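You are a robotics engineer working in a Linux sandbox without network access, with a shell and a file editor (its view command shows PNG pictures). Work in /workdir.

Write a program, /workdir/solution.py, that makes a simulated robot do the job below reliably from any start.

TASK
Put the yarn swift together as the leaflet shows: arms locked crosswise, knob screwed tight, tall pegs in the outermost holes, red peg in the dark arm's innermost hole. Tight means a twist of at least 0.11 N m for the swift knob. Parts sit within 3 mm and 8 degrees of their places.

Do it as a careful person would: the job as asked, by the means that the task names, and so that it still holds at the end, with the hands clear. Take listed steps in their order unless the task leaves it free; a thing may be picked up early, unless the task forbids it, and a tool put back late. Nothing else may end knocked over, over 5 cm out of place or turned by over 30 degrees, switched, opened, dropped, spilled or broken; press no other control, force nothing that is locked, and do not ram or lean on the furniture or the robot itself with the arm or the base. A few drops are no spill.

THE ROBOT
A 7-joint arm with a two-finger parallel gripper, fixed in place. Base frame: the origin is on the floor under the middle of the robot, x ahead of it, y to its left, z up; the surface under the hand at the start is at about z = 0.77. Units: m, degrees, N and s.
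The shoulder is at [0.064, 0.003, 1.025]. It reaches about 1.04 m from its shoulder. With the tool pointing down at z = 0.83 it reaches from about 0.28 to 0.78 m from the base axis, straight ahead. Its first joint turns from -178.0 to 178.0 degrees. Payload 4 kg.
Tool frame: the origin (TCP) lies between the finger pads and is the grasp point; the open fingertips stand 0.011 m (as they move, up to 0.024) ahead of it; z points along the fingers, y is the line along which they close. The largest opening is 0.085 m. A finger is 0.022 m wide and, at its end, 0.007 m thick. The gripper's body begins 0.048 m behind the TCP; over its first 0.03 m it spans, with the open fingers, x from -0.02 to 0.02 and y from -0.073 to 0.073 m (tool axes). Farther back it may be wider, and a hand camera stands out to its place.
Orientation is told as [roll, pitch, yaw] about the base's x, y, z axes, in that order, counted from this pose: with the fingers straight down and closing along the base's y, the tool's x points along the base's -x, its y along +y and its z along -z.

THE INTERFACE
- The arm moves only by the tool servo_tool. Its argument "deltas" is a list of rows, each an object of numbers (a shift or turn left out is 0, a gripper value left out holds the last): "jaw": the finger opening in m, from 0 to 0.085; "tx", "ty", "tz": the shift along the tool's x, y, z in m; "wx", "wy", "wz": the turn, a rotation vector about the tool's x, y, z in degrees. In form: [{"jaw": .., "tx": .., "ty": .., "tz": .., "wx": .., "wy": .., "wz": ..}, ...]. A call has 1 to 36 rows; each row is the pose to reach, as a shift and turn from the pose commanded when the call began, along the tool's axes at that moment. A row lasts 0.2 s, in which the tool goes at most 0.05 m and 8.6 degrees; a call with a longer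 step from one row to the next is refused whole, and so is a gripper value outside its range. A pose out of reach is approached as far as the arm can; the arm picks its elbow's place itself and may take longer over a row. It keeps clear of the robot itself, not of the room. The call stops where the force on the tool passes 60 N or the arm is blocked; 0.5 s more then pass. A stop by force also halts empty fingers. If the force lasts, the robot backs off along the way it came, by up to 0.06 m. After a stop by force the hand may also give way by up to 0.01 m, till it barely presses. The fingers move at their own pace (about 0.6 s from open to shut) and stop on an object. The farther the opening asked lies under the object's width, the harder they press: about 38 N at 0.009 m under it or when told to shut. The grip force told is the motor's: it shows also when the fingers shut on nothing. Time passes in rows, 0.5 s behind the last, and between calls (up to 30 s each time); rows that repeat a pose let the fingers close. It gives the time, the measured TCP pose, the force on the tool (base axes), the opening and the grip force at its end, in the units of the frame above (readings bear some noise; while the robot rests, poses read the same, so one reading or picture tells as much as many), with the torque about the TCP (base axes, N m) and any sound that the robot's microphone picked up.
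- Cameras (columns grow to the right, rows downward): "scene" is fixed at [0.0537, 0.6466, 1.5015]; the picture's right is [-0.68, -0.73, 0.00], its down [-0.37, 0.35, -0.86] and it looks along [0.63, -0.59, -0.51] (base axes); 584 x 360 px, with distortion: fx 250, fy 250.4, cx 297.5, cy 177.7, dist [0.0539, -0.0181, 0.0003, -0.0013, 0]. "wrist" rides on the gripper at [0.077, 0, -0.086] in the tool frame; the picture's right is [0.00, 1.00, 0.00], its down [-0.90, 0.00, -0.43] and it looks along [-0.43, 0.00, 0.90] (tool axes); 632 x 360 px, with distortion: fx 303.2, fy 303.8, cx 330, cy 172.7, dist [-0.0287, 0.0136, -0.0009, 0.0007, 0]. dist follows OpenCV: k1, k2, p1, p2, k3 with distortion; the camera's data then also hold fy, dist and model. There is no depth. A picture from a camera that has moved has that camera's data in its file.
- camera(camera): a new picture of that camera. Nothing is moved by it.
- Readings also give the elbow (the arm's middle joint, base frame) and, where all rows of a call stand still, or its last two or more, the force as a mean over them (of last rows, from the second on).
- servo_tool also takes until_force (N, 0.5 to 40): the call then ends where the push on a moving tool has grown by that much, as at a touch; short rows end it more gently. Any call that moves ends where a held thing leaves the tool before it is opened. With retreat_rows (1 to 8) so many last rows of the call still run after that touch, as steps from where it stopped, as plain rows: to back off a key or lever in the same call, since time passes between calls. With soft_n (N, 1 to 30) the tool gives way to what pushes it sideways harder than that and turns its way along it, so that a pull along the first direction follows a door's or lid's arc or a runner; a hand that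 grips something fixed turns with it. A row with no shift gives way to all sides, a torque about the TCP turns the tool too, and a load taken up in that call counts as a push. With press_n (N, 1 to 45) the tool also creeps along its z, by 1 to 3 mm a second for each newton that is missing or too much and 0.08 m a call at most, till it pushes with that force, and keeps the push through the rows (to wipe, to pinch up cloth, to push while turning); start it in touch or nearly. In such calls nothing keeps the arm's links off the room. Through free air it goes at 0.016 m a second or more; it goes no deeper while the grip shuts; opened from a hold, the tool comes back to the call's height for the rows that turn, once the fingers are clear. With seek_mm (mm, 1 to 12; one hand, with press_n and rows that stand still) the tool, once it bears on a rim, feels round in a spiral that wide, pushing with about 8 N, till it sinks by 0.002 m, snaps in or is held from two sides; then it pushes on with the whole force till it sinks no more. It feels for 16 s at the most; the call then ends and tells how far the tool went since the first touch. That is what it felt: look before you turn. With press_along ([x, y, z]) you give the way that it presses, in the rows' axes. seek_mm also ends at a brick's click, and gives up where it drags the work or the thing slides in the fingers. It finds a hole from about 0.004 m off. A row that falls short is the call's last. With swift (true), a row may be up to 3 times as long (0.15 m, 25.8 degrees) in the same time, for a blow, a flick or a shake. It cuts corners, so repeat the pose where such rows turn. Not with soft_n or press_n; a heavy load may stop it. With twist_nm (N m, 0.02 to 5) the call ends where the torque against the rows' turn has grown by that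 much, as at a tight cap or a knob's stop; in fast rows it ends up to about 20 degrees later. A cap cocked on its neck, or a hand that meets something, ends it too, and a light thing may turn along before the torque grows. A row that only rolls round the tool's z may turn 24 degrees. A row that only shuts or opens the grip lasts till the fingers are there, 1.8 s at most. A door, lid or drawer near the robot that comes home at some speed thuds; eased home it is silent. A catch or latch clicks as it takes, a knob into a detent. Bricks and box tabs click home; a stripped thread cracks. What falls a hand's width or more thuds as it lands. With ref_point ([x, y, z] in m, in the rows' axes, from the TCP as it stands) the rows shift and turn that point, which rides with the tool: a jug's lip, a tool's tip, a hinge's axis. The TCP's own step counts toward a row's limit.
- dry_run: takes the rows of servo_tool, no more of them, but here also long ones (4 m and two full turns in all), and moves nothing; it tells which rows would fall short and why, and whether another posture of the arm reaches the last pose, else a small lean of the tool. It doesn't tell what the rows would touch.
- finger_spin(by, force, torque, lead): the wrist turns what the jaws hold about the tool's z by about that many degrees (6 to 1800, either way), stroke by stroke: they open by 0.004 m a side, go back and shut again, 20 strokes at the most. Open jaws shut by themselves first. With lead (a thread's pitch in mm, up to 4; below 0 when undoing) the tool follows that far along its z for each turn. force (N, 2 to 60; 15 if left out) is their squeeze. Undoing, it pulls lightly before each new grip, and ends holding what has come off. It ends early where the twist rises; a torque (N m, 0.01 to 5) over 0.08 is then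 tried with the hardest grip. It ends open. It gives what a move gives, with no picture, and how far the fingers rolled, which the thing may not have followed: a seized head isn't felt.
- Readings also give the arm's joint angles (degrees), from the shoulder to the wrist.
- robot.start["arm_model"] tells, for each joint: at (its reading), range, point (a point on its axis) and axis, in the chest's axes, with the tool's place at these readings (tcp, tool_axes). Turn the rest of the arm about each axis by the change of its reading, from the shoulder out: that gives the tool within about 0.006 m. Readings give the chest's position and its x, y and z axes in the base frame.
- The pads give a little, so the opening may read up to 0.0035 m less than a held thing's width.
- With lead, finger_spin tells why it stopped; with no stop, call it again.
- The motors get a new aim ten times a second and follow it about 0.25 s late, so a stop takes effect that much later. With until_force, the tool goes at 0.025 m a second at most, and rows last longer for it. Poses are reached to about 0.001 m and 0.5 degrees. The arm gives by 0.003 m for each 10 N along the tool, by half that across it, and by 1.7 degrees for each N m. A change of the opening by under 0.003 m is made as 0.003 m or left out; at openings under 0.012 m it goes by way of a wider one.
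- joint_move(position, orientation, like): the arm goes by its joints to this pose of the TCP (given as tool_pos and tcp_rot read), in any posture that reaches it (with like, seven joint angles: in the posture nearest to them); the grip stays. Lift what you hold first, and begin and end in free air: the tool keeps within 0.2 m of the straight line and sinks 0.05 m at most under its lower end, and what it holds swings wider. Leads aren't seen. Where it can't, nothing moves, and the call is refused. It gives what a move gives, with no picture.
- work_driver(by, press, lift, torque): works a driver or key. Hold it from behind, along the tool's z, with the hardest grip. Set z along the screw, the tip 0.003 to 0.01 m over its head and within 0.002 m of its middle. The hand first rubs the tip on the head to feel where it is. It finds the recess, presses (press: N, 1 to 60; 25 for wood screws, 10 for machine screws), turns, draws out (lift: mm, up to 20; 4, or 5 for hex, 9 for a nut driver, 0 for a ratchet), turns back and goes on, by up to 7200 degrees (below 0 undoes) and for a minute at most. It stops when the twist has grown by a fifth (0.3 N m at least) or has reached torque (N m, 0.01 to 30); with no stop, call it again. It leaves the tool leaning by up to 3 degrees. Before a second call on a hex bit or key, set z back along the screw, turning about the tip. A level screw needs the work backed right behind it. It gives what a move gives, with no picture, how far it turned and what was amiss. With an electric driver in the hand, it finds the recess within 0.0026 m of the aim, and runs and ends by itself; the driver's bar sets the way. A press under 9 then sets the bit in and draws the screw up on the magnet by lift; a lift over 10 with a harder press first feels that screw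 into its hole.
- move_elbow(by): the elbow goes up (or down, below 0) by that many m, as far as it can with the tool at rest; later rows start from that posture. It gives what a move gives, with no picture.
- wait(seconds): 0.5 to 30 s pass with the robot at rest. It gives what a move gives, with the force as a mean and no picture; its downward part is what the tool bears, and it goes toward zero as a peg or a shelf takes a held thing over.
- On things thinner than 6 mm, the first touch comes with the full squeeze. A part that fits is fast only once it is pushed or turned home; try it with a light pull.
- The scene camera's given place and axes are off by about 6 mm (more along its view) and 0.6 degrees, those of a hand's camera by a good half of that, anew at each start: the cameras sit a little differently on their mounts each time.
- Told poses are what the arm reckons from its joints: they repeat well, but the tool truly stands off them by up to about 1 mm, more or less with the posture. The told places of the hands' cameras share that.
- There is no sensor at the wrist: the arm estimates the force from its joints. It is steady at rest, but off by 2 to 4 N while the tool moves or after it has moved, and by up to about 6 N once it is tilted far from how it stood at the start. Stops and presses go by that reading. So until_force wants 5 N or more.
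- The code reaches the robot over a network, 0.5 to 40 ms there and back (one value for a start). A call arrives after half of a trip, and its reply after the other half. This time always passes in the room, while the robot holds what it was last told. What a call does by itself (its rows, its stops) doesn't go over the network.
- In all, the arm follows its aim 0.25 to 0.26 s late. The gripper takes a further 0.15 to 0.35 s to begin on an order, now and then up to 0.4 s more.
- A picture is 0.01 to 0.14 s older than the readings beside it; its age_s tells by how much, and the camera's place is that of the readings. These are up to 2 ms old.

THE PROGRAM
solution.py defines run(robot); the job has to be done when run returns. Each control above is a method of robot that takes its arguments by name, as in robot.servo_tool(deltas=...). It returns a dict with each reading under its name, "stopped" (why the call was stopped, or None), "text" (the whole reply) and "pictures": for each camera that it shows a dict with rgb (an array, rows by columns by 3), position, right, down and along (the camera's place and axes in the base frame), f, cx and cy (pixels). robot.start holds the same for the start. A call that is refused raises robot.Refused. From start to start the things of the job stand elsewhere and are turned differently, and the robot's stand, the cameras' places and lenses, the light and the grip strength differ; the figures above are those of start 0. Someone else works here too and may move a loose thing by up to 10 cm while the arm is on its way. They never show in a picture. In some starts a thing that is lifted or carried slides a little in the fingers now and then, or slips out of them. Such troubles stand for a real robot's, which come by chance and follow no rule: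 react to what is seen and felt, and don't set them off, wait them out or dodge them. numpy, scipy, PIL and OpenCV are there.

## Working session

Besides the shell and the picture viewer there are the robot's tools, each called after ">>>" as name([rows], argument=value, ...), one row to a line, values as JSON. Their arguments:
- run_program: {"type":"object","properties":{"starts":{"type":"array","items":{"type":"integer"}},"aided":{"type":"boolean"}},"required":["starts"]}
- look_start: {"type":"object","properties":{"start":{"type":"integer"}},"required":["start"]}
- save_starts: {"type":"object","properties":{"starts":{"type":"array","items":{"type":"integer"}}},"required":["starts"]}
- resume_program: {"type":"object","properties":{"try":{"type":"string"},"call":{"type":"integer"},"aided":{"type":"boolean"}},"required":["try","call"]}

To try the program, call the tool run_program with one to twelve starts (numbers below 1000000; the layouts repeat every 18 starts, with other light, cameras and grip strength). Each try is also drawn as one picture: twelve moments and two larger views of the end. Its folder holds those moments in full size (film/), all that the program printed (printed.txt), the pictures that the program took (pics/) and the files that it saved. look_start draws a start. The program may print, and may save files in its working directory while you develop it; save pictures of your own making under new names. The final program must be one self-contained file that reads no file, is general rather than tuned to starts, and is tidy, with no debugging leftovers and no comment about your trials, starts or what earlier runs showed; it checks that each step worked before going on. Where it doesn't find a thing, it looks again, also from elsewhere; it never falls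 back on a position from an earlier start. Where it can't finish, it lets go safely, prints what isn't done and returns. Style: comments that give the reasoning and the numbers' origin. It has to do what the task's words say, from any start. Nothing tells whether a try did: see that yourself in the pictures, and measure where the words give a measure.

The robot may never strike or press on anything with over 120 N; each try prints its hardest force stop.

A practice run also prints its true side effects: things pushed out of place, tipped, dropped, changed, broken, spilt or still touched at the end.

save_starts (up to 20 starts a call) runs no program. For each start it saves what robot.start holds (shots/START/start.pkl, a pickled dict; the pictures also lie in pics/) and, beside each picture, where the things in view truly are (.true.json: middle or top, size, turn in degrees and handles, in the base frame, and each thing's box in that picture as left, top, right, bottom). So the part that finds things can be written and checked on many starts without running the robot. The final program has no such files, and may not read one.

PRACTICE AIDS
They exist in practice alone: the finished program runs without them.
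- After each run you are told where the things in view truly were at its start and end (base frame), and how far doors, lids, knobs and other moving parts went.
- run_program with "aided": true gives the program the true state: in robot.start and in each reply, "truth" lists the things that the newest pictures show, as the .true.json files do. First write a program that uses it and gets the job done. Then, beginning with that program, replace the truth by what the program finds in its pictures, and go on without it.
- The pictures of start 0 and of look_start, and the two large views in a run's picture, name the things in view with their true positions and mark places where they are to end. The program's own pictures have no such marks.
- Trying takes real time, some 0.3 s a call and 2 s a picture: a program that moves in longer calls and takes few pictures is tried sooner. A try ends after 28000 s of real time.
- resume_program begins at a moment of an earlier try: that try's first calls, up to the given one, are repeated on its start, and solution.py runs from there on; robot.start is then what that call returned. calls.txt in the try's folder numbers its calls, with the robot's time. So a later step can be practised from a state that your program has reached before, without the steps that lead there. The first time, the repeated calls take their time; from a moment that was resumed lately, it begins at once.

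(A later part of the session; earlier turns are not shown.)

>>> run_program(starts=[3,5,12,15], aided=true)

```text
start 3: the program ran to its end; ended at 871 s after 331 calls; force stops 0; side effects: none; picture: runs/035_start3/film.png
truly, at the start (base frame, m): swift foot middle [0.551, -0.002, 0.823], turned 28.0 degrees; brass bearing disc middle [0.579, 0.398, 0.802], turned -85.0 degrees; light swift arm middle [0.643, -0.349, 0.799], turned -9.0 degrees; dark swift arm middle [0.653, -0.284, 0.799], turned -9.0 degrees; white collar middle [0.586, 0.31, 0.801], turned -85.0 degrees; tall swift peg middle [0.434, 0.417, 0.842], turned -85.0 degrees; tall swift peg middle [0.438, 0.368, 0.842], turned -85.0 degrees; tall swift peg middle [0.442, 0.318, 0.842], turned -85.0 degrees; tall swift peg middle [0.446, 0.268, 0.842], turned -85.0 degrees; short red peg middle [0.503, 0.408, 0.812], turned -85.0 degrees; swift knob middle [0.509, 0.328, 0.811], turned -85.0 degrees; peg board middle [0.528, 0.35, 0.783], turned -85.0 degrees
truly, at the end (base frame, m): swift foot middle [0.551, -0.002, 0.823], turned 27.0 degrees; brass bearing disc middle [0.551, -0.002, 0.826], turned -56.0 degrees; light swift arm middle [0.551, -0.001, 0.841], turned 44.0 degrees; dark swift arm middle [0.551, -0.001, 0.841], turned -45.0 degrees; white collar middle [0.551, -0.002, 0.855], turned -111.0 degrees; tall swift peg middle [0.701, 0.145, 0.895], turned -24.0 degrees; tall swift peg middle [0.4, -0.148, 0.895], turned -33.0 degrees; tall swift peg middle [0.699, -0.15, 0.895], turned 67.0 degrees; tall swift peg middle [0.403, 0.148, 0.895], turned 19.0 degrees; short red peg middle [0.488, 0.063, 0.865], turned -165.0 degrees; swift knob middle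 [0.551, -0.002, 0.877], turned -109.0 degrees
Setback: the knob is no longer where it was.
Setback: INJECTED drop of the tall peg.
The swift is put together.

start 5: the program ran to its end; ended at 744 s after 285 calls; force stops 0; side effects: none; picture: runs/035_start5/film.png
truly, at the start (base frame, m): swift foot middle [0.644, 0.081, 0.823], turned -144.0 degrees; brass bearing disc middle [0.625, 0.45, 0.802], turned -84.0 degrees; light swift arm middle [0.743, -0.328, 0.799], turned 14.0 degrees; dark swift arm middle [0.727, -0.264, 0.799], turned 14.0 degrees; white collar middle [0.635, 0.363, 0.801], turned -84.0 degrees; tall swift peg middle [0.48, 0.465, 0.842], turned -84.0 degrees; tall swift peg middle [0.485, 0.415, 0.842], turned -84.0 degrees; tall swift peg middle [0.491, 0.365, 0.842], turned -84.0 degrees; tall swift peg middle [0.497, 0.316, 0.842], turned -84.0 degrees; short red peg middle [0.549, 0.457, 0.812], turned -84.0 degrees; swift knob middle [0.558, 0.378, 0.811], turned -84.0 degrees; peg board middle [0.576, 0.4, 0.783], turned -84.0 degrees
truly, at the end (base frame, m): swift foot middle [0.644, 0.082, 0.823], turned -148.0 degrees; brass bearing disc middle [0.644, 0.082, 0.826], turned -47.0 degrees; light swift arm middle [0.644, 0.082, 0.841], turned 44.0 degrees; dark swift arm middle [0.644, 0.082, 0.841], turned -46.0 degrees; white collar middle [0.644, 0.082, 0.855], turned -79.0 degrees; tall swift peg middle [0.497, 0.233, 0.895], turned -51.0 degrees; tall swift peg middle [0.795, 0.229, 0.895], turned 168.0 degrees; tall swift peg middle [0.493, -0.064, 0.895], turned -11.0 degrees; tall swift peg middle [0.791, -0.068, 0.895], turned 130.0 degrees; short red peg middle [0.582, 0.147, 0.865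], turned -162.0 degrees; swift knob middle [0.644, 0.082, 0.877], turned -110.0 degrees
Setback: the brass disc slipped out of the fingers.
The swift is put together.

start 12: the program ran to its end; ended at 2312 s after 671 calls; force stops 0; side effects: none; picture: runs/035_start12/film.png
truly, at the start (base frame, m): swift foot middle [0.49, -0.067, 0.823], turned 160.0 degrees; brass bearing disc middle [0.528, 0.343, 0.802], turned -85.0 degrees; light swift arm middle [0.607, -0.448, 0.799], turned -12.0 degrees; dark swift arm middle [0.62, -0.383, 0.799], turned -12.0 degrees; white collar middle [0.536, 0.256, 0.801], turned -85.0 degrees; tall swift peg middle [0.383, 0.362, 0.842], turned -85.0 degrees; tall swift peg middle [0.387, 0.312, 0.842], turned -85.0 degrees; tall swift peg middle [0.391, 0.263, 0.842], turned -85.0 degrees; tall swift peg middle [0.396, 0.213, 0.842], turned -85.0 degrees; short red peg middle [0.452, 0.353, 0.812], turned -85.0 degrees; swift knob middle [0.459, 0.273, 0.811], turned -85.0 degrees; peg board middle [0.477, 0.295, 0.783], turned -85.0 degrees
truly, at the end (base frame, m): swift foot middle [0.49, -0.067, 0.823], turned 160.0 degrees; light swift arm middle [0.49, -0.067, 0.841], turned 46.0 degrees; dark swift arm middle [0.49, -0.067, 0.841], turned -43.0 degrees; white collar middle [0.49, -0.067, 0.855], turned -109.0 degrees; tall swift peg middle [0.345, -0.219, 0.895], turned -160.0 degrees; tall swift peg middle [0.644, -0.21, 0.895], turned 38.0 degrees; tall swift peg middle [0.337, 0.077, 0.895], turned -32.0 degrees; tall swift peg middle [0.755, 0.034, 0.778], turned 18.0 degrees; short red peg middle [0.452, 0.353, 0.812], turned -85.0 degrees; swift knob middle [0.49, -0.067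, 0.877], turned -98.0 degrees; checked napkin middle [0.769, 0.315, 0.807], its own corners [[0.85, 0.22, 0.783], [0.696, 0.355, 0.775], [0.808, 0.397, 0.775], [0.83, 0.372, 0.775]], 23% lying open; linen tray middle [0.79, 0.315, 0.781], turned -90.0 degrees; peg board middle [0.477, 0.295, 0.783], turned -85.0 degrees
Setback: INJECTED drop of the tall peg.
Setback: INJECTED drop of the tall peg.
Setback: the tall peg is no longer where it was.
Setback: the tall peg is no longer where it was.
Setback: the tall peg is no longer where it was.
Setback: the tall peg is no longer where it was.
Setback: the tall peg is no longer where it was.
Setback: the tall peg is no longer where it was.
Setback: the tall peg is no longer where it was.
Not done: put the tall peg in place; put the red peg in place.

start 15: the program ran to its end; ended at 2597 s after 757 calls; force stops 0; side effects: none; picture: runs/035_start15/film.png
truly, at the start (base frame, m): swift foot middle [0.525, 0.098, 0.823], turned -71.0 degrees; brass bearing disc middle [0.572, 0.383, 0.802], turned -85.0 degrees; light swift arm middle [0.606, -0.38, 0.799], turned 2.0 degrees; dark swift arm middle [0.604, -0.314, 0.799], turned 2.0 degrees; white collar middle [0.58, 0.295, 0.801], turned -85.0 degrees; tall swift peg middle [0.427, 0.401, 0.842], turned -85.0 degrees; tall swift peg middle [0.431, 0.351, 0.842], turned -85.0 degrees; tall swift peg middle [0.436, 0.302, 0.842], turned -85.0 degrees; tall swift peg middle [0.44, 0.252, 0.842], turned -85.0 degrees; short red peg middle [0.496, 0.392, 0.812], turned -85.0 degrees; swift knob middle [0.503, 0.312, 0.811], turned -85.0 degrees; peg board middle [0.521, 0.334, 0.783], turned -85.0 degrees
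truly, at the end (base frame, m): swift foot middle [0.525, 0.01, 0.823], turned -80.0 degrees; brass bearing disc middle [0.525, 0.011, 0.826], turned -65.0 degrees; light swift arm middle [0.526, 0.011, 0.841], turned 38.0 degrees; dark swift arm middle [0.526, 0.011, 0.841], turned -52.0 degrees; white collar middle [0.525, 0.01, 0.855], turned -118.0 degrees; tall swift peg middle [0.359, -0.117, 0.895], turned 148.0 degrees; tall swift peg middle [0.692, 0.139, 0.895], turned -102.0 degrees; tall swift peg middle [0.656, -0.154, 0.895], turned 54.0 degrees; short red peg middle [0.47, 0.081, 0.865], turned -170.0 degrees; swift knob middle [0.525, 0.01, 0.877], turned -119.0 degrees; arm rest board middle [0.605, -0.347, 0.78], turned -88.0 degrees
Setback: the foot is no longer where it was.
Setback: INJECTED drop of the tall peg.
Setback: the tall peg is no longer where it was.
Setback: INJECTED drop of the tall peg.
Setback: the tall peg is no longer where it was.
Setback: the arm was stopped on its way.
Setback: the tall peg is no longer where it was.
Setback: the tall peg did not go down to its seat.
The swift is put together.
```

```bash
cd /workdir; for s in 12 15; do echo == $s; sed -n '/INJECTED/,$p' runs/035_start$s/log.txt | grep -v "  grip\|  at \|cand foot\|cand red\|follow foot\|sits\|^.*cand tall peg . [0-9.]*  $" | cut -c1-200; done
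```

```text
== 12
[ 490.6 c167 p61] SETBACK INJECTED drop of the tall peg
[ 541.4 c189 p70]   cand tall peg 3 0.14 0.62 [0.391, 0.263, 0.779] t0 | 0.60 [0.382, 0.362, 0.779] t0 | 0.59 [0.387, 0.312, 0.779] t0 err [-0.4 -0.7 -0.5] tilt 0.2/0
[ 549.6 c195 p73]   cand tall peg 3 0.14 0.61 [0.388, 0.312, 0.779] t0 | 0.51 [0.383, 0.362, 0.779] t0 err [ 0.6  0.3 -0.5] tilt 0.3/0
[ 549.6 c195 p73]   cand tall peg 3 0.14 0.54 [0.383, 0.362, 0.779] t0 err [ 0.3 -0.1 -0.5] tilt 0.2/0
[ 642.6 c219 p85]   cand tall peg 3 0.14 0.39 [0.343, 0.46, 0.778] t90 | 0.36 [0.377, 0.254, 0.804] t90 | 0.35 [0.378, 0.255, 0.793] t86 err [-41.   35.1 -63.9] tilt 90.0/0
[ 642.6 c219 p85]   cand tall peg 3 0.015 0.39 [0.343, 0.46, 0.778] t90 err [-41.   35.2 -63.9] tilt 90.1/0
[ 808.4 c259 p104]   cand tall peg 3 0.14 0.39 [0.343, 0.459, 0.778] t90 err [-40.9  34.7 -63.9] tilt 90.1/0
[ 808.4 c259 p104]   cand tall peg 3 0.015 0.39 [0.343, 0.459, 0.778] t90 err [-40.9  34.7 -63.9] tilt 90.0/0
[ 808.4 c259 p104]   cand tall peg 3 0.14 0.39 [0.343, 0.459, 0.778] t90 err [-40.9  34.9 -63.9] tilt 90.0/0
[ 808.4 c259 p104]   cand tall peg 3 0.015 0.39 [0.343, 0.459, 0.778] t90 err [-40.9  34.8 -63.9] tilt 90.0/0
[ 844.8 c265 p107]   cand tall peg 3 0.14 0.36 [0.341, 0.408, 0.778] t90 | 0.36 [0.342, 0.464, 0.778] t90 err [-42.6 -16.1 -63.9] tilt 90.0/0
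[ 844.8 c265 p107]   cand tall peg 3 0.14 0.36 [0.343, 0.461, 0.778] t90 err [-41.8  36.6 -63.9] tilt 90.1/0
[ 844.8 c265 p107]   cand tall peg 3 0.015 0.36 [0.343, 0.461, 0.778] t90 err [-41.8  36.6 -63.9] tilt 90.1/0
[1010.8 c305 p126]   cand tall peg 3 0.14 0.37 [0.342, 0.317, 0.778] t90 err [-41.2  17.2 -63.9] tilt 90.1/0
[1010.8 c305 p126]   cand tall peg 3 0.015 0.38 [0.343, 0.456, 0.778] t90 err [-41.1  31.3 -63.9] tilt 90.0/0
[1047.2 c311 p129]   cand tall peg 3 0.14 0.38 [0.341, 0.408, 0.778] t90 | 0.36 [0.342, 0.464, 0.778] t90 | 0.36 [0.34, 0.284, 0.778] t90 err [-42.8 -16.2 -63.9] tilt 90.0/0
[1047.2 c311 p129]   cand tall peg 3 0.015 0.37 [0.341, 0.408, 0.778] t90 | 0.36 [0.34, 0.283, 0.778] t90 err [-42.7 -16.3 -63.9] tilt 90.0/0
[1047.2 c311 p129]   cand tall peg 3 0.14 0.38 [0.342, 0.462, 0.778] t90 | 0.37 [0.341, 0.408, 0.778] t90 | 0.36 [0.34, 0.284, 0.778] t90 err [-42.3  37.5 -63.9] tilt 90.0/0
[1047.2 c311 p129]   cand tall peg 3 0.015 0.36 [0.342, 0.461, 0.778] t90 err [-42.3  36.9 -63.9] tilt 90.0/0
[1047.2 c311 p129]   cand tall peg 4 0.6 0.37 [0.732, 0.237, 0.779] t0 err [-23.  202.7  63.5] tilt 0.4/90
[1084.6 c317 p132] PICK tall peg [0.391, 0.263, 0.779] tilt 0 heading -84
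[1113.2 c320 p133]   follow tall peg 0.57 err [ 0.3  0.5 -0.5] tilt 0.2/0 moved 1.3 0.0
[1117.1 c322 p134]   follow tall peg 0.52 err [ 0.4 -0.5 -0.5] tilt 0.5/0 moved 0.8 -0.0
[1125.2 c326 p134] CALL servo_tool None [0.5654, 0.0716, 0.9681] [-0.4, 0.8, 0.0] 0.0276 ['heard: thud']
[1125.2 c326 p134] SETBACK INJECTED drop of the tall peg
[1129.2 c329 p134] CALL move_elbow None [0.566, 0.0721, 0.99] [0.3, -0.9, 0.1] 0.0455 ['out of reach, approached as far as the arm can: row 1']
[1176.4 c349 p143]   cand tall peg 3 0.14 0.61 [0.383, 0.362, 0.779] t0 | 0.56 [0.387, 0.313, 0.779] t0 err [-0.4  0.1 -0.5] tilt 0.1/0
[1176.4 c349 p143]   cand tall peg 3 0.14 0.56 [0.387, 0.313, 0.779] t0 err [-0.   0.5 -0.5] tilt 0.2/0
[1187.3 c355 p146]   cand tall peg 3 0.14 0.58 [0.567, 0.088, 0.77] t74 | 0.52 [0.564, 0.081, 0.804] t90 | 0.49 [0.569, 0.082, 0.801] t88 err [ 1.   1.  -1.1] tilt 73.7/75
[1187.3 c355 p146]   cand tall peg 3 0.015 0.58 [0.567, 0.088, 0.771] t74 | 0.57 [0.567, 0.088, 0.77] t73 | 0.52 [0.564, 0.081, 0.804] t90 err [ 1.   0.9 -1. ] tilt 73.8/75
[1187.3 c355 p146]   cand tall peg 3 0.14 0.41 [0.573, 0.205, 0.778] t90 | 0.41 [0.573, 0.181, 0.778] t90 | 0.35 [0.572, 0.195, 0.794] t91 err [-52.2  52.5 -10.9] tilt 89.9/75
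[1187.3 c355 p146]   cand tall peg 3 0.015 0.41 [0.572, 0.203, 0.778] t90 | 0.41 [0.573, 0.197, 0.789] t99 | 0.40 [0.573, 0.181, 0.778] t90 err [-53.2  52.8 -10.9] tilt 90.1/75
[1187.3 c355 p146]   cand tall peg 3 0.6 0.35 [0.486, -0.379, 0.77] t0 err [-268.8 -413.5   54.5] tilt 0.3/90
[1276.6 c378 p156]   cand tall peg 3 0.14 0.41 [0.568, 0.183, 0.778] t90 | 0.41 [0.568, 0.213, 0.768] t88 | 0.39 [0.569, 0.212, 0.778] t90 err [-56.4  45.7 -10.9] tilt 89.9/75
[1276.6 c378 p156]   cand tall peg 3 0.015 0.41 [0.568, 0.213, 0.768] t88 | 0.41 [0.57, 0.182, 0.778] t90 | 0.41 [0.57, 0.209, 0.804] t90 err [-56.9  60.  -19.5] tilt 88.4/75
[1313.4 c384 p159]   cand tall peg 3 0.14 0.39 [0.342, 0.461, 0.778] t90 | 0.36 [0.341, 0.406, 0.778] t90 | 0.35 [0.341, 0.232, 0.778] t90 err [-42.   36.  -63.9] tilt 90.0/0
[1313.4 c384 p159]   cand tall peg 3 0.015 0.39 [0.342, 0.461, 0.778] t90 err [-42.   36.1 -63.9] tilt 90.0/0
[1313.4 c384 p159]   cand tall peg 3 0.14 0.39 [0.342, 0.461, 0.778] t90 | 0.37 [0.376, 0.261, 0.804] t90 | 0.35 [0.341, 0.407, 0.778] t90 err [-42.   36.1 -63.9] tilt 90.0/0
[1313.4 c384 p159]   cand tall peg 3 0.015 0.39 [0.342, 0.461, 0.778] t90 err [-42.   36.1 -63.9] tilt 90.0/0
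[1313.4 c384 p159]   cand tall peg 3 0.14 0.39 [0.341, 0.46, 0.778] t90 | 0.39 [0.365, 0.404, 0.804] t90 err [-42.1  35.9 -63.9] tilt 89.9/0
[1313.4 c384 p159]   cand tall peg 3 0.015 0.39 [0.342, 0.461, 0.778] t90 err [-42.   36.1 -63.9] tilt 90.0/0
[1313.4 c384 p159]   cand tall peg 4 0.6 0.40 [0.544, 0.215, 0.804] t90 | 0.37 [0.544, 0.215, 0.804] t89 | 0.36 [0.6, -0.357, 0.778] t90 err [-15.    5.6  15.1] tilt 89.9/75
[1313.4 c384 p159]   cand tall peg 3 0.14 0.41 [0.568, 0.213, 0.768] t89 | 0.41 [0.571, 0.209, 0.804] t90 | 0.41 [0.573, 0.187, 0.778] t90 err [-56.9  60.  -19.5] tilt 88.5/75
[1313.4 c384 p159]   cand tall peg 3 0.015 0.42 [0.572, 0.183, 0.79] t95 | 0.41 [0.568, 0.213, 0.768] t88 | 0.41 [0.571, 0.209, 0.804] t90 err [-52.5  45.9  -4.4] tilt 94.9/75
[1400.3 c405 p169]   cand tall peg 3 0.14 0.43 [0.57, 0.209, 0.804] t90 | 0.42 [0.568, 0.182, 0.778] t90 | 0.40 [0.569, 0.212, 0.778] t90 err [-55.7  57.   15.1] tilt 90.0/75
[1400.3 c405 p169]   cand tall peg 3 0.015 0.43 [0.57, 0.21, 0.804] t90 | 0.41 [0.57, 0.184, 0.778] t90 | 0.40 [0.569, 0.212, 0.778] t90 err [-55.4  57.   15.1] tilt 89.9/75
[1437.1 c411 p172]   cand tall peg 3 0.14 0.41 [0.342, 0.461, 0.778] t90 | 0.39 [0.361, 0.404, 0.804] t90 | 0.36 [0.341, 0.231, 0.778] t90 err [-41.9  36.4 -63.9] tilt 90.0/0
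[1437.1 c411 p172]   cand tall peg 3 0.015 0.41 [0.342, 0.461, 0.778] t90 | 0.36 [0.341, 0.326, 0.778] t90 err [-41.9  36.4 -63.9] tilt 90.0/0
[1437.1 c411 p172]   cand tall peg 3 0.14 0.41 [0.342, 0.461, 0.778] t90 | 0.39 [0.361, 0.404, 0.804] t90 | 0.36 [0.342, 0.409, 0.778] t90 err [-41.9  36.4 -63.9] tilt 90.0/0
[1437.1 c411 p172]   cand tall peg 3 0.015 0.41 [0.342, 0.461, 0.778] t90 err [-41.9  36.4 -63.9] tilt 90.0/0
[1437.1 c411 p172]   cand tall peg 3 0.14 0.41 [0.342, 0.461, 0.778] t90 | 0.36 [0.34, 0.231, 0.778] t90 err [-41.9  36.4 -63.9] tilt 90.0/0
[1437.1 c411 p172]   cand tall peg 3 0.015 0.41 [0.342, 0.461, 0.778] t90 | 0.35 [0.342, 0.326, 0.778] t90 err [-41.9  36.4 -63.9] tilt 90.0/0
[1437.1 c411 p172]   cand tall peg 4 0.6 0.47 [0.726, 0.44, 0.778] t90 | 0.45 [0.342, 0.467, 0.778] t90 | 0.43 [0.584, -0.142, 0.814] t95 err [226.  293.6 -10.9] tilt 89.8/75
[1473.8 c417 p175]   cand tall peg 3 0.14 0.62 [0.82, 0.437, 0.778] t90 | 0.61 [0.822, 0.443, 0.763] t80 | 0.47 [0.821, 0.443, 0.764] t87 err [195.  289.8 -10.9] tilt 90.0/75
[1473.8 c417 p175]   cand tall peg 3 0.015 0.60 [0.818, 0.437, 0.778] t90 | 0.56 [0.82, 0.443, 0.763] t80 | 0.45 [0.821, 0.421, 0.778] t90 err [192.5 289.8 -10.9] tilt 90.0/75
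[1473.8 c417 p175] PICK tall peg [0.387, 0.313, 0.779] tilt 0 heading -143
[1509.6 c420 p176]   follow tall peg 0.60 err [-0.1  0.8 -0.5] tilt 0.1/0 moved 0.2 -0.0
[1513.6 c422 p177]   follow tall peg 0.53 err [ 0.2  0.5 -0.5] tilt 0.4/0 moved 0.1 -0.0
[1516.5 c424 p177] PUT tall peg
[1533.2 c434 p181] PICK tall peg [0.383, 0.362, 0.779] tilt 0 heading -104
[1542.2 c437 p182]   follow tall peg 0.61 err [ 0.1 -0.4 -0.5] tilt 0.2/0 moved 0.8 -0.0
[1546.2 c439 p183]   follow tall peg 0.42 err [ 0.   0.  -0.5] tilt 0.2/0 moved 0.4 -0.0
[1549.3 c441 p183] PUT tall peg
[1565.0 c451 p187] PICK tall peg [0.567, 0.088, 0.771] tilt 74 heading 93
[1565.9 c452 p187] CALL move_elbow None [0.346, -0.2195, 1.0075] [0.0, -0.5, -1.8] 0.0336 ['out of reach, approached as far as the arm can: row 1']
[1573.0 c455 p188]   follow tall peg 0.48 err [ 0.4  1.  -1. ] tilt 73.8/75 moved 1.2 -0.5
[1577.0 c457 p189] SETBACK the tall peg is no longer where it was
[1577.0 c457 p189]   follow tall peg 0.25 err [ 0.4  1.  -1. ] tilt 73.8/75 moved 0.0 0.0
[1583.4 c460 p189] CALL move_elbow None [0.5632, 0.1677, 0.9902] [2.4, 1.7, -1.0] 0.0514 ['out of reach, approached as far as the arm can: row 1']
[1651.4 c486 p201]   cand tall peg 3 0.14 0.53 [0.565, 0.087, 0.774] t76 | 0.47 [0.567, 0.088, 0.77] t74 | 0.44 [0.565, 0.081, 0.804] t90 err [-0.3  0.2 -0. ] tilt 75.9/75
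[1651.4 c486 p201]   cand tall peg 3 0.015 0.53 [0.564, 0.087, 0.774] t76 | 0.47 [0.567, 0.088, 0.77] t74 | 0.47 [0.565, 0.083, 0.82] t99 err [-0.4  0.2  0.1] tilt 76.0/75
[1687.0 c492 p204]   cand tall peg 3 0.14 0.70 [0.828, 0.437, 0.778] t90 | 0.59 [0.829, 0.442, 0.764] t87 | 0.59 [0.843, 0.437, 0.778] t90 err [202.  289.8 -10.9] tilt 90.0/75
[1687.0 c492 p204]   cand tall peg 3 0.015 0.70 [0.827, 0.437, 0.778] t90 | 0.65 [0.829, 0.442, 0.763] t78 | 0.59 [0.829, 0.442, 0.765] t88 err [201.8 289.8 -10.9] tilt 90.0/75
[1687.0 c492 p204] PICK tall peg [0.565, 0.087, 0.774] tilt 76 heading 92
[1723.7 c495 p205]   follow tall peg 0.53 err [ 0.3  0.8 -0. ] tilt 75.8/75 moved 1.4 0.5
[1727.7 c497 p206]   follow tall peg 0.49 err [ 0.1  0.8 -0. ] tilt 75.8/75 moved 0.3 0.0
[1731.6 c500 p206] PUT tall peg
[1745.3 c510 p210] PICK tall peg [0.828, 0.437, 0.778] tilt 90 heading 180
[1754.0 c513 p211] SETBACK the tall peg is no longer where it was
[1754.0 c513 p211]   follow tall peg 0.23 err [ 10.  402.8   0.1] tilt 90.0/90 moved 0.0 0.0
[1758.9 c516 p211] CALL move_elbow None [0.7455, 0.4368, 0.9903] [-0.9, 0.8, 0.7] 0.0525 ['out of reach, approached as far as the arm can: row 1']
[1830.1 c542 p223]   cand tall peg 3 0.14 0.65 [0.831, 0.437, 0.778] t90 | 0.60 [0.82, 0.442, 0.763] t80 | 0.58 [0.821, 0.437, 0.778] t90 err [ 14.  402.8   0.1] tilt 90.1/90
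[1830.1 c542 p223]   cand tall peg 3 0.015 0.64 [0.831, 0.437, 0.778] t90 | 0.61 [0.822, 0.443, 0.762] t80 | 0.59 [0.822, 0.437, 0.778] t90 err [ 13.3 402.8   0.1] tilt 90.1/90
[1830.1 c542 p223] PICK tall peg [0.831, 0.437, 0.778] tilt 90 heading 180
[1864.7 c544 p224] SETBACK the tall peg is no longer where it was
[1864.7 c544 p224]   follow tall peg 0.21 err [ 14.  402.8   0.1] tilt 90.1/90 moved 0.0 0.0
[1869.8 c547 p224] CALL move_elbow None [0.7484, 0.437, 0.9902] [0.9, -1.3, -0.9] 0.0514 ['out of reach, approached as far as the arm can: row 1']
[1940.8 c573 p236]   cand tall peg 3 0.14 0.60 [0.831, 0.443, 0.763] t87 | 0.58 [0.819, 0.443, 0.762] t80 | 0.57 [0.829, 0.437, 0.778] t90 err [ 14.  407.6 -12.3] tilt 87.2/90
[1940.8 c573 p236]   cand tall peg 3 0.015 0.60 [0.831, 0.443, 0.763] t87 | 0.60 [0.822, 0.443, 0.761] t80 | 0.57 [0.829, 0.437, 0.778] t90 err [ 13.8 407.6 -12.3] tilt 87.2/90
[1940.8 c573 p236] PICK tall peg [0.831, 0.443, 0.763] tilt 87 heading -179
[1975.5 c575 p237] SETBACK the tall peg is no longer where it was
[1975.5 c575 p237]   follow tall peg 0.25 err [ 14.  407.6 -12.3] tilt 87.2/90 moved 0.0 0.0
[2051.6 c604 p249]   cand tall peg 3 0.14 0.60 [0.829, 0.437, 0.778] t90 | 0.58 [0.821, 0.443, 0.762] t79 | 0.54 [0.846, 0.437, 0.778] t90 err [ 11.8 402.8   0.1] tilt 90.0/90
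[2051.6 c604 p249]   cand tall peg 3 0.015 0.60 [0.829, 0.437, 0.778] t90 | 0.55 [0.819, 0.443, 0.762] t79 | 0.54 [0.843, 0.437, 0.778] t90 err [ 11.9 402.8   0.1] tilt 90.0/90
[2051.6 c604 p249] PICK tall peg [0.829, 0.437, 0.778] tilt 90 heading 180
[2086.5 c606 p250] SETBACK the tall peg is no longer where it was
[2086.5 c606 p250]   follow tall peg 0.21 err [ 11.8 402.8   0.1] tilt 90.0/90 moved 0.0 0.0
[2091.6 c609 p250] CALL move_elbow None [0.7466, 0.4365, 0.9902] [-0.4, 0.3, -0.3] 0.0525 ['out of reach, approached as far as the arm can: row 1']
[2163.4 c635 p262]   cand tall peg 3 0.14 0.49 [0.656, 0.437, 0.778] t90 | 0.46 [0.82, 0.436, 0.778] t90 | 0.41 [0.818, 0.418, 0.786] t89 err [-36.4 402.5   0.1] tilt 90.0/90
[2163.4 c635 p262]   cand tall peg 3 0.015 0.49 [0.656, 0.437, 0.778] t90 | 0.47 [0.662, 0.438, 0.775] t88 | 0.44 [0.795, 0.436, 0.778] t90 err [-36.7 402.5   0.1] tilt 89.9/90
[2163.4 c635 p262] PICK tall peg [0.656, 0.437, 0.778] tilt 90 heading -0
[2198.2 c637 p263] SETBACK the tall peg is no longer where it was
[2198.2 c637 p263]   follow tall peg 0.09 err [-36.7 402.5   0.1] tilt 89.9/90 moved 0.0 0.0
[2271.0 c665 p275]   cand tall peg 3 0.14 0.59 [0.848, 0.437, 0.778] t90 | 0.52 [0.822, 0.419, 0.784] t84 | 0.51 [0.827, 0.437, 0.778] t90 err [ 30.5 402.9   0.1] tilt 90.0/90
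[2271.0 c665 p275]   cand tall peg 3 0.015 0.55 [0.832, 0.437, 0.778] t90 | 0.53 [0.851, 0.439, 0.768] t88 | 0.41 [0.706, 0.437, 0.778] t90 err [ 14.3 402.9   0.1] tilt 90.0/90
[2271.0 c665 p275] PICK tall peg [0.848, 0.437, 0.778] tilt 90 heading 180
[2305.7 c667 p276] SETBACK the tall peg is no longer where it was
[2305.7 c667 p276]   follow tall peg 0.17 err [ 30.5 402.9   0.1] tilt 90.0/90 moved 0.0 0.0
[2312.1 c671 p276] END cpu 1955.01138853
== 15
[ 571.8 c211 p78] SETBACK INJECTED drop of the tall peg
[ 624.2 c233 p87]   cand tall peg 3 0.14 0.65 [0.428, 0.401, 0.779] t0 | 0.57 [0.432, 0.351, 0.779] t0 err [ 0.5  0.1 -0.5] tilt 0.1/0
[ 624.2 c233 p87]   cand tall peg 3 0.14 0.57 [0.432, 0.351, 0.779] t0 err [ 0.8  0.1 -0.5] tilt 0.1/0
[ 717.0 c257 p99]   cand tall peg 3 0.14 0.36 [0.398, 0.08, 0.764] t85 | 0.36 [0.399, 0.075, 0.778] t90 err [ -95.2 -265.6  -72.6] tilt 85.3/0
[ 717.0 c257 p99]   cand tall peg 3 0.015 0.36 [0.399, 0.08, 0.778] t90 | 0.36 [0.397, 0.083, 0.761] t84 err [ -94.1 -266.1  -63.9] tilt 89.9/0
[ 797.1 c278 p109]   cand tall peg 3 0.14 0.36 [0.388, 0.135, 0.778] t90 err [  -0.2 -261.1  -63.9] tilt 90.0/0
[ 797.1 c278 p109]   cand tall peg 3 0.015 0.37 [0.378, 0.141, 0.771] t90 err [  -9.7 -254.6  -70.9] tilt 89.7/0
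[ 862.4 c290 p115]   cand tall peg 3 0.14 0.35 [0.4, 0.092, 0.778] t90 err [ -93.4 -251.6  -63.9] tilt 90.0/0
[ 862.4 c290 p115]   cand tall peg 3 0.015 0.36 [0.398, 0.091, 0.764] t84 err [ -95.3 -260.4  -71.1] tilt 83.6/0
[ 900.8 c296 p118]   cand tall peg 3 0.14 0.38 [0.384, 0.415, 0.804] t90 err [ 18.9  19.8 -37.9] tilt 90.0/0
[ 900.8 c296 p118]   cand tall peg 3 0.015 0.37 [0.384, 0.415, 0.804] t90 | 0.37 [0.388, 0.415, 0.792] t88 | 0.36 [0.383, 0.413, 0.778] t90 err [ 19.1  19.8 -37.9] tilt 90.0/0
[ 900.8 c296 p118]   cand tall peg 3 0.14 0.37 [0.386, 0.414, 0.804] t90 | 0.36 [0.388, 0.415, 0.792] t88 err [ 21.2  19.3 -37.9] tilt 90.0/0
[ 900.8 c296 p118]   cand tall peg 3 0.015 0.37 [0.384, 0.415, 0.804] t90 | 0.37 [0.388, 0.415, 0.792] t88 | 0.36 [0.383, 0.412, 0.778] t90 err [ 19.1  19.8 -37.9] tilt 90.0/0
[ 900.8 c296 p118]   cand tall peg 3 0.14 0.38 [0.384, 0.415, 0.804] t90 | 0.36 [0.387, 0.415, 0.792] t89 err [ 19.   19.8 -37.9] tilt 90.0/0
[ 900.8 c296 p118]   cand tall peg 3 0.015 0.37 [0.384, 0.415, 0.804] t90 | 0.37 [0.388, 0.415, 0.792] t88 | 0.36 [0.383, 0.413, 0.778] t90 err [ 19.1  19.8 -37.9] tilt 90.0/0
[ 900.8 c296 p118]   cand tall peg 4 0.6 0.45 [0.537, 0.007, 0.865] t93 | 0.39 [0.386, 0.457, 0.778] t90 | 0.39 [0.427, 0.381, 0.796] t0 err [-100.1  -95.9  -33. ] tilt 92.8/0
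[ 939.6 c302 p121]   cand tall peg 3 0.14 0.60 [0.684, 0.145, 0.832] t0 | 0.42 [0.706, 0.166, 0.779] t0 | 0.42 [0.71, 0.17, 0.77] t0 err [ 0.8  0.  -0.6] tilt 0.3/0
[ 939.6 c302 p121]   cand tall peg 3 0.015 0.60 [0.684, 0.145, 0.832] t0 | 0.59 [0.684, 0.144, 0.834] t1 | 0.42 [0.679, 0.137, 0.85] t0 err [ 0.8  0.  -0.3] tilt 0.4/0
[ 939.6 c302 p121] PICK tall peg [0.684, 0.145, 0.832] tilt 0 heading -147
[ 939.6 c302 p121] TURN -21
[ 985.1 c309 p124] SETBACK the tall peg is no longer where it was
[ 985.1 c309 p124]   follow tall peg -0.06 err [-38.2  56.   -0.6] tilt 0.3/0 moved 0.0 0.0
[1037.4 c331 p133]   cand tall peg 3 0.14 0.65 [0.428, 0.401, 0.779] t0 | 0.57 [0.432, 0.351, 0.779] t0 err [ 0.5  0.  -0.5] tilt 0.1/0
[1037.4 c331 p133]   cand tall peg 3 0.14 0.57 [0.432, 0.351, 0.779] t0 err [ 0.8  0.2 -0.5] tilt 0.2/0
[1124.2 c355 p145]   cand tall peg 3 0.14 0.37 [0.399, 0.129, 0.778] t90 | 0.37 [0.429, 0.177, 0.858] t90 err [ -94.5 -218.5  -63.9] tilt 89.9/0
[1124.2 c355 p145]   cand tall peg 3 0.015 0.37 [0.399, 0.128, 0.778] t90 err [ -94.5 -218.5  -63.9] tilt 89.9/0
[1254.4 c388 p161]   cand tall peg 3 0.14 0.38 [0.399, 0.128, 0.778] t90 | 0.36 [0.438, 0.186, 0.858] t90 | 0.36 [0.443, 0.178, 0.851] t90 err [ -94.1 -218.3  -63.9] tilt 89.9/0
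[1254.4 c388 p161]   cand tall peg 3 0.015 0.38 [0.399, 0.128, 0.778] t90 err [ -94.1 -218.3  -63.9] tilt 89.9/0
[1292.2 c394 p164]   cand tall peg 3 0.14 0.39 [0.388, 0.415, 0.794] t89 | 0.38 [0.386, 0.413, 0.804] t90 err [ 22.9  19.1 -46.7] tilt 88.5/0
[1292.2 c394 p164]   cand tall peg 3 0.015 0.39 [0.388, 0.415, 0.794] t88 | 0.38 [0.386, 0.414, 0.804] t90 | 0.35 [0.52, 0.429, 0.804] t90 err [ 22.9  19.1 -46.7] tilt 88.5/0
[1292.2 c394 p164]   cand tall peg 3 0.14 0.39 [0.388, 0.415, 0.794] t89 | 0.38 [0.386, 0.414, 0.804] t90 err [ 22.9  19.1 -46.7] tilt 88.5/0
[1292.2 c394 p164]   cand tall peg 3 0.015 0.38 [0.388, 0.415, 0.794] t89 | 0.38 [0.386, 0.414, 0.804] t90 | 0.35 [0.52, 0.429, 0.804] t90 err [ 22.9  19.1 -46.7] tilt 88.5/0
[1292.2 c394 p164]   cand tall peg 3 0.14 0.39 [0.387, 0.413, 0.804] t90 | 0.39 [0.388, 0.414, 0.794] t88 err [ 21.6  19.  -37.9] tilt 89.9/0
[1292.2 c394 p164]   cand tall peg 3 0.015 0.39 [0.387, 0.414, 0.804] t90 | 0.39 [0.388, 0.414, 0.794] t88 | 0.35 [0.521, 0.428, 0.778] t90 err [ 21.8  19.2 -37.9] tilt 89.9/0
[1292.2 c394 p164]   cand tall peg 4 0.6 0.40 [0.387, 0.459, 0.778] t90 | 0.36 [0.428, 0.381, 0.796] t0 | 0.35 [0.468, -0.43, 0.778] t90 err [-37.7  -4.9 -63.9] tilt 89.9/0
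[1292.2 c394 p164]   cand tall peg 3 0.14 0.38 [0.388, 0.415, 0.794] t89 err [ 22.9  19.1 -46.7] tilt 88.5/0
[1292.2 c394 p164]   cand tall peg 3 0.015 0.39 [0.388, 0.415, 0.794] t89 | 0.38 [0.386, 0.414, 0.804] t90 | 0.35 [0.521, 0.429, 0.804] t90 err [ 22.9  19.1 -46.7] tilt 88.5/0
[1292.2 c394 p164]   cand tall peg 3 0.14 0.39 [0.387, 0.413, 0.804] t90 | 0.39 [0.388, 0.414, 0.794] t88 err [ 21.6  19.1 -37.9] tilt 89.9/0
[1292.2 c394 p164]   cand tall peg 3 0.015 0.39 [0.387, 0.414, 0.804] t90 | 0.39 [0.388, 0.415, 0.794] t89 | 0.36 [0.521, 0.428, 0.778] t90 err [ 21.8  19.2 -37.9] tilt 89.9/0
[1456.8 c434 p183]   cand tall peg 3 0.14 0.37 [0.429, 0.176, 0.858] t90 | 0.37 [0.435, 0.192, 0.858] t90 | 0.36 [0.399, 0.129, 0.778] t90 err [  60.5 -170.9   16.1] tilt 90.0/0
[1456.8 c434 p183]   cand tall peg 3 0.015 0.38 [0.438, 0.185, 0.858] t90 | 0.37 [0.413, 0.169, 0.858] t90 | 0.37 [0.429, 0.176, 0.858] t90 err [  69.2 -156.9   16.1] tilt 90.0/0
[1494.6 c440 p186]   cand tall peg 3 0.14 0.37 [0.387, 0.415, 0.793] t89 | 0.35 [0.384, 0.415, 0.804] t90 err [ 22.7  19.1 -47.7] tilt 88.8/0
[1494.6 c440 p186]   cand tall peg 3 0.015 0.37 [0.388, 0.415, 0.792] t88 | 0.36 [0.382, 0.414, 0.778] t90 | 0.35 [0.384, 0.415, 0.804] t90 err [ 22.9  19.2 -47.7] tilt 88.2/0
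[1494.6 c440 p186]   cand tall peg 3 0.14 0.37 [0.388, 0.414, 0.792] t88 | 0.35 [0.384, 0.414, 0.804] t90 err [ 22.9  19.1 -47.8] tilt 88.2/0
[1494.6 c440 p186]   cand tall peg 3 0.015 0.37 [0.388, 0.415, 0.792] t88 | 0.36 [0.382, 0.414, 0.778] t90 | 0.35 [0.384, 0.415, 0.804] t90 err [ 22.9  19.2 -47.7] tilt 88.3/0
[1494.6 c440 p186]   cand tall peg 3 0.14 0.36 [0.387, 0.415, 0.796] t91 | 0.35 [0.384, 0.415, 0.804] t90 err [ 22.   19.1 -47.3] tilt 90.7/0
[1494.6 c440 p186]   cand tall peg 3 0.015 0.37 [0.525, 0.429, 0.804] t90 err [ 36.3  21.1 -37.9] tilt 90.1/0
[1494.6 c440 p186]   cand tall peg 4 0.6 0.45 [0.463, -0.341, 0.777] t4 | 0.37 [0.458, -0.335, 0.779] t0 err [-158.1 -149.   -56. ] tilt 4.2/0
[1536.6 c447 p189] PICK tall peg [0.432, 0.351, 0.779] tilt 0 heading -142
[1536.6 c447 p189] TURN 21
[1580.0 c455 p192]   follow tall peg 0.53 err [ 0.4  1.1 -0.5] tilt 0.1/0 moved 0.9 -0.0
[1584.1 c457 p193]   follow tall peg 0.50 err [ 0.5  0.4 -0.5] tilt 0.2/0 moved 0.6 0.0
[1592.0 c461 p193] CALL servo_tool None [0.5852, 0.2061, 0.9678] [-2.2, -0.9, -0.8] 0.0283 ['heard: thud']
[1592.0 c461 p193] SETBACK INJECTED drop of the tall peg
[1649.0 c483 p202]   cand tall peg 3 0.14 0.65 [0.427, 0.401, 0.779] t0 err [ 0.  -0.  -0.5] tilt 0.1/0
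[1658.5 c489 p205]   cand tall peg 3 0.14 0.53 [0.586, 0.208, 0.77] t0 | 0.49 [0.586, 0.208, 0.771] t0 | 0.49 [0.586, 0.208, 0.77] t0 err [ 0.5 -0.4 -0.5] tilt 0.1/0
[1658.5 c489 p205]   cand tall peg 3 0.015 0.53 [0.586, 0.208, 0.77] t0 | 0.49 [0.586, 0.208, 0.771] t0 | 0.49 [0.586, 0.208, 0.77] t0 err [ 0.5 -0.4 -0.5] tilt 0.1/0
[1716.2 c504 p212]   cand tall peg 3 0.14 0.38 [0.391, 0.35, 0.804] t90 | 0.37 [0.388, 0.414, 0.792] t87 err [ 25.  -37.1 -37.9] tilt 90.1/0
[1716.2 c504 p212]   cand tall peg 3 0.015 0.38 [0.391, 0.35, 0.804] t90 err [ 25.  -37.1 -37.9] tilt 90.1/0
[1754.0 c510 p215]   cand tall peg 3 0.14 0.37 [0.388, 0.414, 0.792] t87 err [ 22.8  18.9 -46.2] tilt 86.7/0
[1754.0 c510 p215]   cand tall peg 3 0.015 0.37 [0.388, 0.414, 0.792] t87 err [ 22.8  18.9 -46.2] tilt 86.7/0
[1754.0 c510 p215]   cand tall peg 4 0.6 0.50 [0.718, 0.182, 0.858] t90 | 0.46 [0.718, 0.182, 0.859] t91 | 0.43 [0.537, 0.007, 0.865] t93 err [ -7.4 -10.1 -36.9] tilt 90.0/0
[1819.7 c522 p221]   cand tall peg 3 0.14 0.57 [0.683, 0.145, 0.831] t0 | 0.44 [0.707, 0.17, 0.77] t0 | 0.43 [0.7, 0.171, 0.779] t0 err [ 0.  -0.6 -1.2] tilt 0.2/0
[1819.7 c522 p221]   cand tall peg 3 0.015 0.57 [0.683, 0.145, 0.831] t0 err [ 0.  -0.6 -1.4] tilt 0.2/0
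[1819.7 c522 p221] PICK tall peg [0.683, 0.145, 0.831] tilt 0 heading 164
[1819.7 c522 p221] TURN -14
[1866.3 c530 p224] SETBACK the tall peg is no longer where it was
[1866.3 c530 p224]   follow tall peg -0.08 err [-27.   34.4  -1.4] tilt 0.2/0 moved 0.0 0.0
[1924.2 c552 p233]   cand tall peg 3 0.14 0.65 [0.427, 0.401, 0.779] t0 err [ 0.4  0.1 -0.5] tilt 0.1/0
[1933.6 c558 p236]   cand tall peg 3 0.14 0.53 [0.586, 0.208, 0.77] t0 | 0.49 [0.586, 0.208, 0.77] t0 | 0.49 [0.586, 0.208, 0.77] t0 err [ 0.4 -0.2 -0.5] tilt 0.1/0
[1933.6 c558 p236]   cand tall peg 3 0.015 0.53 [0.586, 0.208, 0.77] t0 | 0.49 [0.586, 0.208, 0.77] t0 | 0.49 [0.586, 0.208, 0.77] t0 err [ 0.4 -0.2 -0.5] tilt 0.1/0
[2006.9 c570 p242]   cand tall peg 3 0.14 0.41 [0.637, -0.21, 0.858] t90 err [-37.2  18.9 -36.9] tilt 90.0/0
[2006.9 c570 p242]   cand tall peg 3 0.015 0.41 [0.637, -0.21, 0.858] t90 | 0.40 [0.565, -0.097, 0.858] t90 err [-37.1  18.9 -36.9] tilt 90.0/0
[2043.8 c576 p245]   cand tall peg 3 0.14 0.42 [0.399, 0.112, 0.778] t90 | 0.38 [0.476, -0.018, 0.795] t90 | 0.36 [0.415, 0.177, 0.858] t90 err [-248.3  -91.2  -54.9] tilt 89.9/0
[2043.8 c576 p245]   cand tall peg 3 0.015 0.42 [0.399, 0.113, 0.778] t90 | 0.40 [0.4, 0.118, 0.776] t82 | 0.36 [0.398, 0.114, 0.764] t81 err [-248.3  -91.2  -54.9] tilt 89.9/0
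[2043.8 c576 p245]   cand tall peg 3 0.6 0.41 [0.524, -0.037, 0.858] t90 | 0.39 [0.335, -0.143, 0.858] t90 | 0.35 [0.456, -0.07, 0.858] t90 err [-176.6  121.1  -36.9] tilt 90.1/0
[2080.6 c582 p248]   cand tall peg 3 0.14 0.43 [0.424, -0.045, 0.804] t90 | 0.42 [0.41, -0.038, 0.804] t90 | 0.38 [0.375, -0.073, 0.78] t84 err [-156.1  117.6  -90.9] tilt 90.0/0
[2080.6 c582 p248]   cand tall peg 3 0.015 0.45 [0.416, -0.061, 0.829] t101 | 0.44 [0.424, -0.051, 0.804] t90 | 0.42 [0.41, -0.04, 0.804] t90 err [-163.6  111.6  -78.8] tilt 101.4/0
[2080.6 c582 p248] PICK tall peg [0.586, 0.208, 0.77] tilt 0 heading -143
[2080.6 c582 p248] TURN 21
[2131.2 c591 p251]   follow tall peg 0.52 err [ 0.6 -0.5 -0.5] tilt 0.2/0 moved 0.5 -0.0
[2135.2 c593 p252]   follow tall peg 0.57 err [ 0.6 -0.2 -0.5] tilt 0.2/0 moved 0.3 -0.0
[2138.2 c595 p252] PUT tall peg
[2153.5 c605 p256] PICK tall peg [0.427, 0.401, 0.779] tilt 0 heading -76
[2162.0 c608 p257]   follow tall peg 0.66 err [ 0.5  0.  -0.5] tilt 0.2/0 moved 0.4 -0.0
[2166.1 c610 p258]   follow tall peg 0.45 err [ 0.2 -0.2 -0.5] tilt 0.2/0 moved 0.5 0.0
[2169.1 c612 p258] PUT tall peg
[2190.1 c625 p263] CALL servo_tool None [0.6829, 0.1456, 0.9712] [-2.3, -0.5, -2.5] 0.0343 ['out of reach, approached as far as the arm can: row 3 (row 3: joint 4, 6 at its end (1 is at the shoulder);
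[2190.1 c625 p263] SETBACK the arm was stopped on its way
[2194.1 c628 p263] CALL move_elbow None [0.6674, 0.1396, 0.9899] [-2.6, -1.0, -2.4] 0.0525 ['out of reach, approached as far as the arm can: row 1']
[2254.5 c647 p272]   cand tall peg 3 0.14 0.39 [0.375, -0.137, 0.778] t90 | 0.36 [0.375, -0.136, 0.78] t90 err [  43.5 -128.7 -116.9] tilt 90.0/0
[2254.5 c647 p272]   cand tall peg 3 0.015 0.39 [0.375, -0.144, 0.778] t90 err [  43.6 -135.  -116.9] tilt 89.9/0
[2326.1 c660 p278]   cand tall peg 3 0.14 0.43 [0.43, 0.195, 0.858] t90 | 0.41 [0.398, 0.211, 0.858] t90 | 0.37 [0.385, -0.043, 0.858] t90 err [-190.2   56.4   25.1] tilt 90.0/0
[2326.1 c660 p278]   cand tall peg 3 0.015 0.48 [0.44, 0.209, 0.788] t98 | 0.48 [0.438, 0.209, 0.778] t90 | 0.39 [0.418, 0.204, 0.811] t101 err [-180.8   73.2  -54. ] tilt 98.1/0
[2326.1 c660 p278] PICK tall peg [0.44, 0.209, 0.788] tilt 98 heading 7
[2326.1 c660 p278] TURN 28
[2372.6 c667 p281] SETBACK the tall peg is no longer where it was
[2372.6 c667 p281]   follow tall peg 0.09 err [-140.8   34.2    1. ] tilt 98.1/90 moved 0.0 0.0
[2444.4 c694 p293]   cand tall peg 3 0.14 0.59 [0.681, 0.133, 0.778] t90 | 0.59 [0.688, 0.139, 0.781] t92 | 0.53 [0.685, 0.144, 0.773] t78 err [-2.1 -3.3  0.1] tilt 90.0/90
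[2444.4 c694 p293]   cand tall peg 3 0.015 0.64 [0.688, 0.139, 0.778] t90 | 0.59 [0.688, 0.139, 0.78] t92 | 0.53 [0.685, 0.144, 0.772] t78 err [ 0.9 -0.4  0.1] tilt 90.2/90
[2444.4 c694 p293] PICK tall peg [0.688, 0.139, 0.778] tilt 90 heading 136
[2444.4 c694 p293] TURN -14
[2491.0 c701 p296]   follow tall peg 0.63 err [0.5 0.  0.1] tilt 90.2/90 moved 0.6 0.1
[2495.0 c703 p297]   follow tall peg 0.62 err [0.1 0.2 0.1] tilt 90.3/90 moved 0.5 -0.0
[2499.6 c706 p297] PUT tall peg
[2513.7 c717 p301] CALL servo_tool stopped in row 7: the force on the tool changed by as much as was asked; the commanded pose now lies on the row's line, as far along as the tool got [0.4163, 0.1763,
[2513.7 c717 p301] SETBACK the tall peg did not go down to its seat
[2521.5 c722 p303] PUT tall peg
[2552.2 c733 p308] PICK red peg [0.497, 0.392, 0.779] tilt 0 heading -114
[2558.1 c735 p309]   follow red peg 0.72 err [ 0.2 -0.1 -0.5] tilt 0.1/0 moved 0.4 0.0
[2561.4 c737 p310]   follow red peg 0.60 err [-0.  -0.2 -0.5] tilt 0.2/0 moved 0.3 0.0
[2564.4 c739 p310] PUT red peg
[2597.3 c756 p318] CALL wait None [0.3462, -0.1764, 1.0199] [-1.7, -0.8, -2.0] 0.0848 []
[2597.3 c757 p319] RATTLE 6 0 10 []
[2597.3 c757 p319] END cpu 2425.00802863
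```

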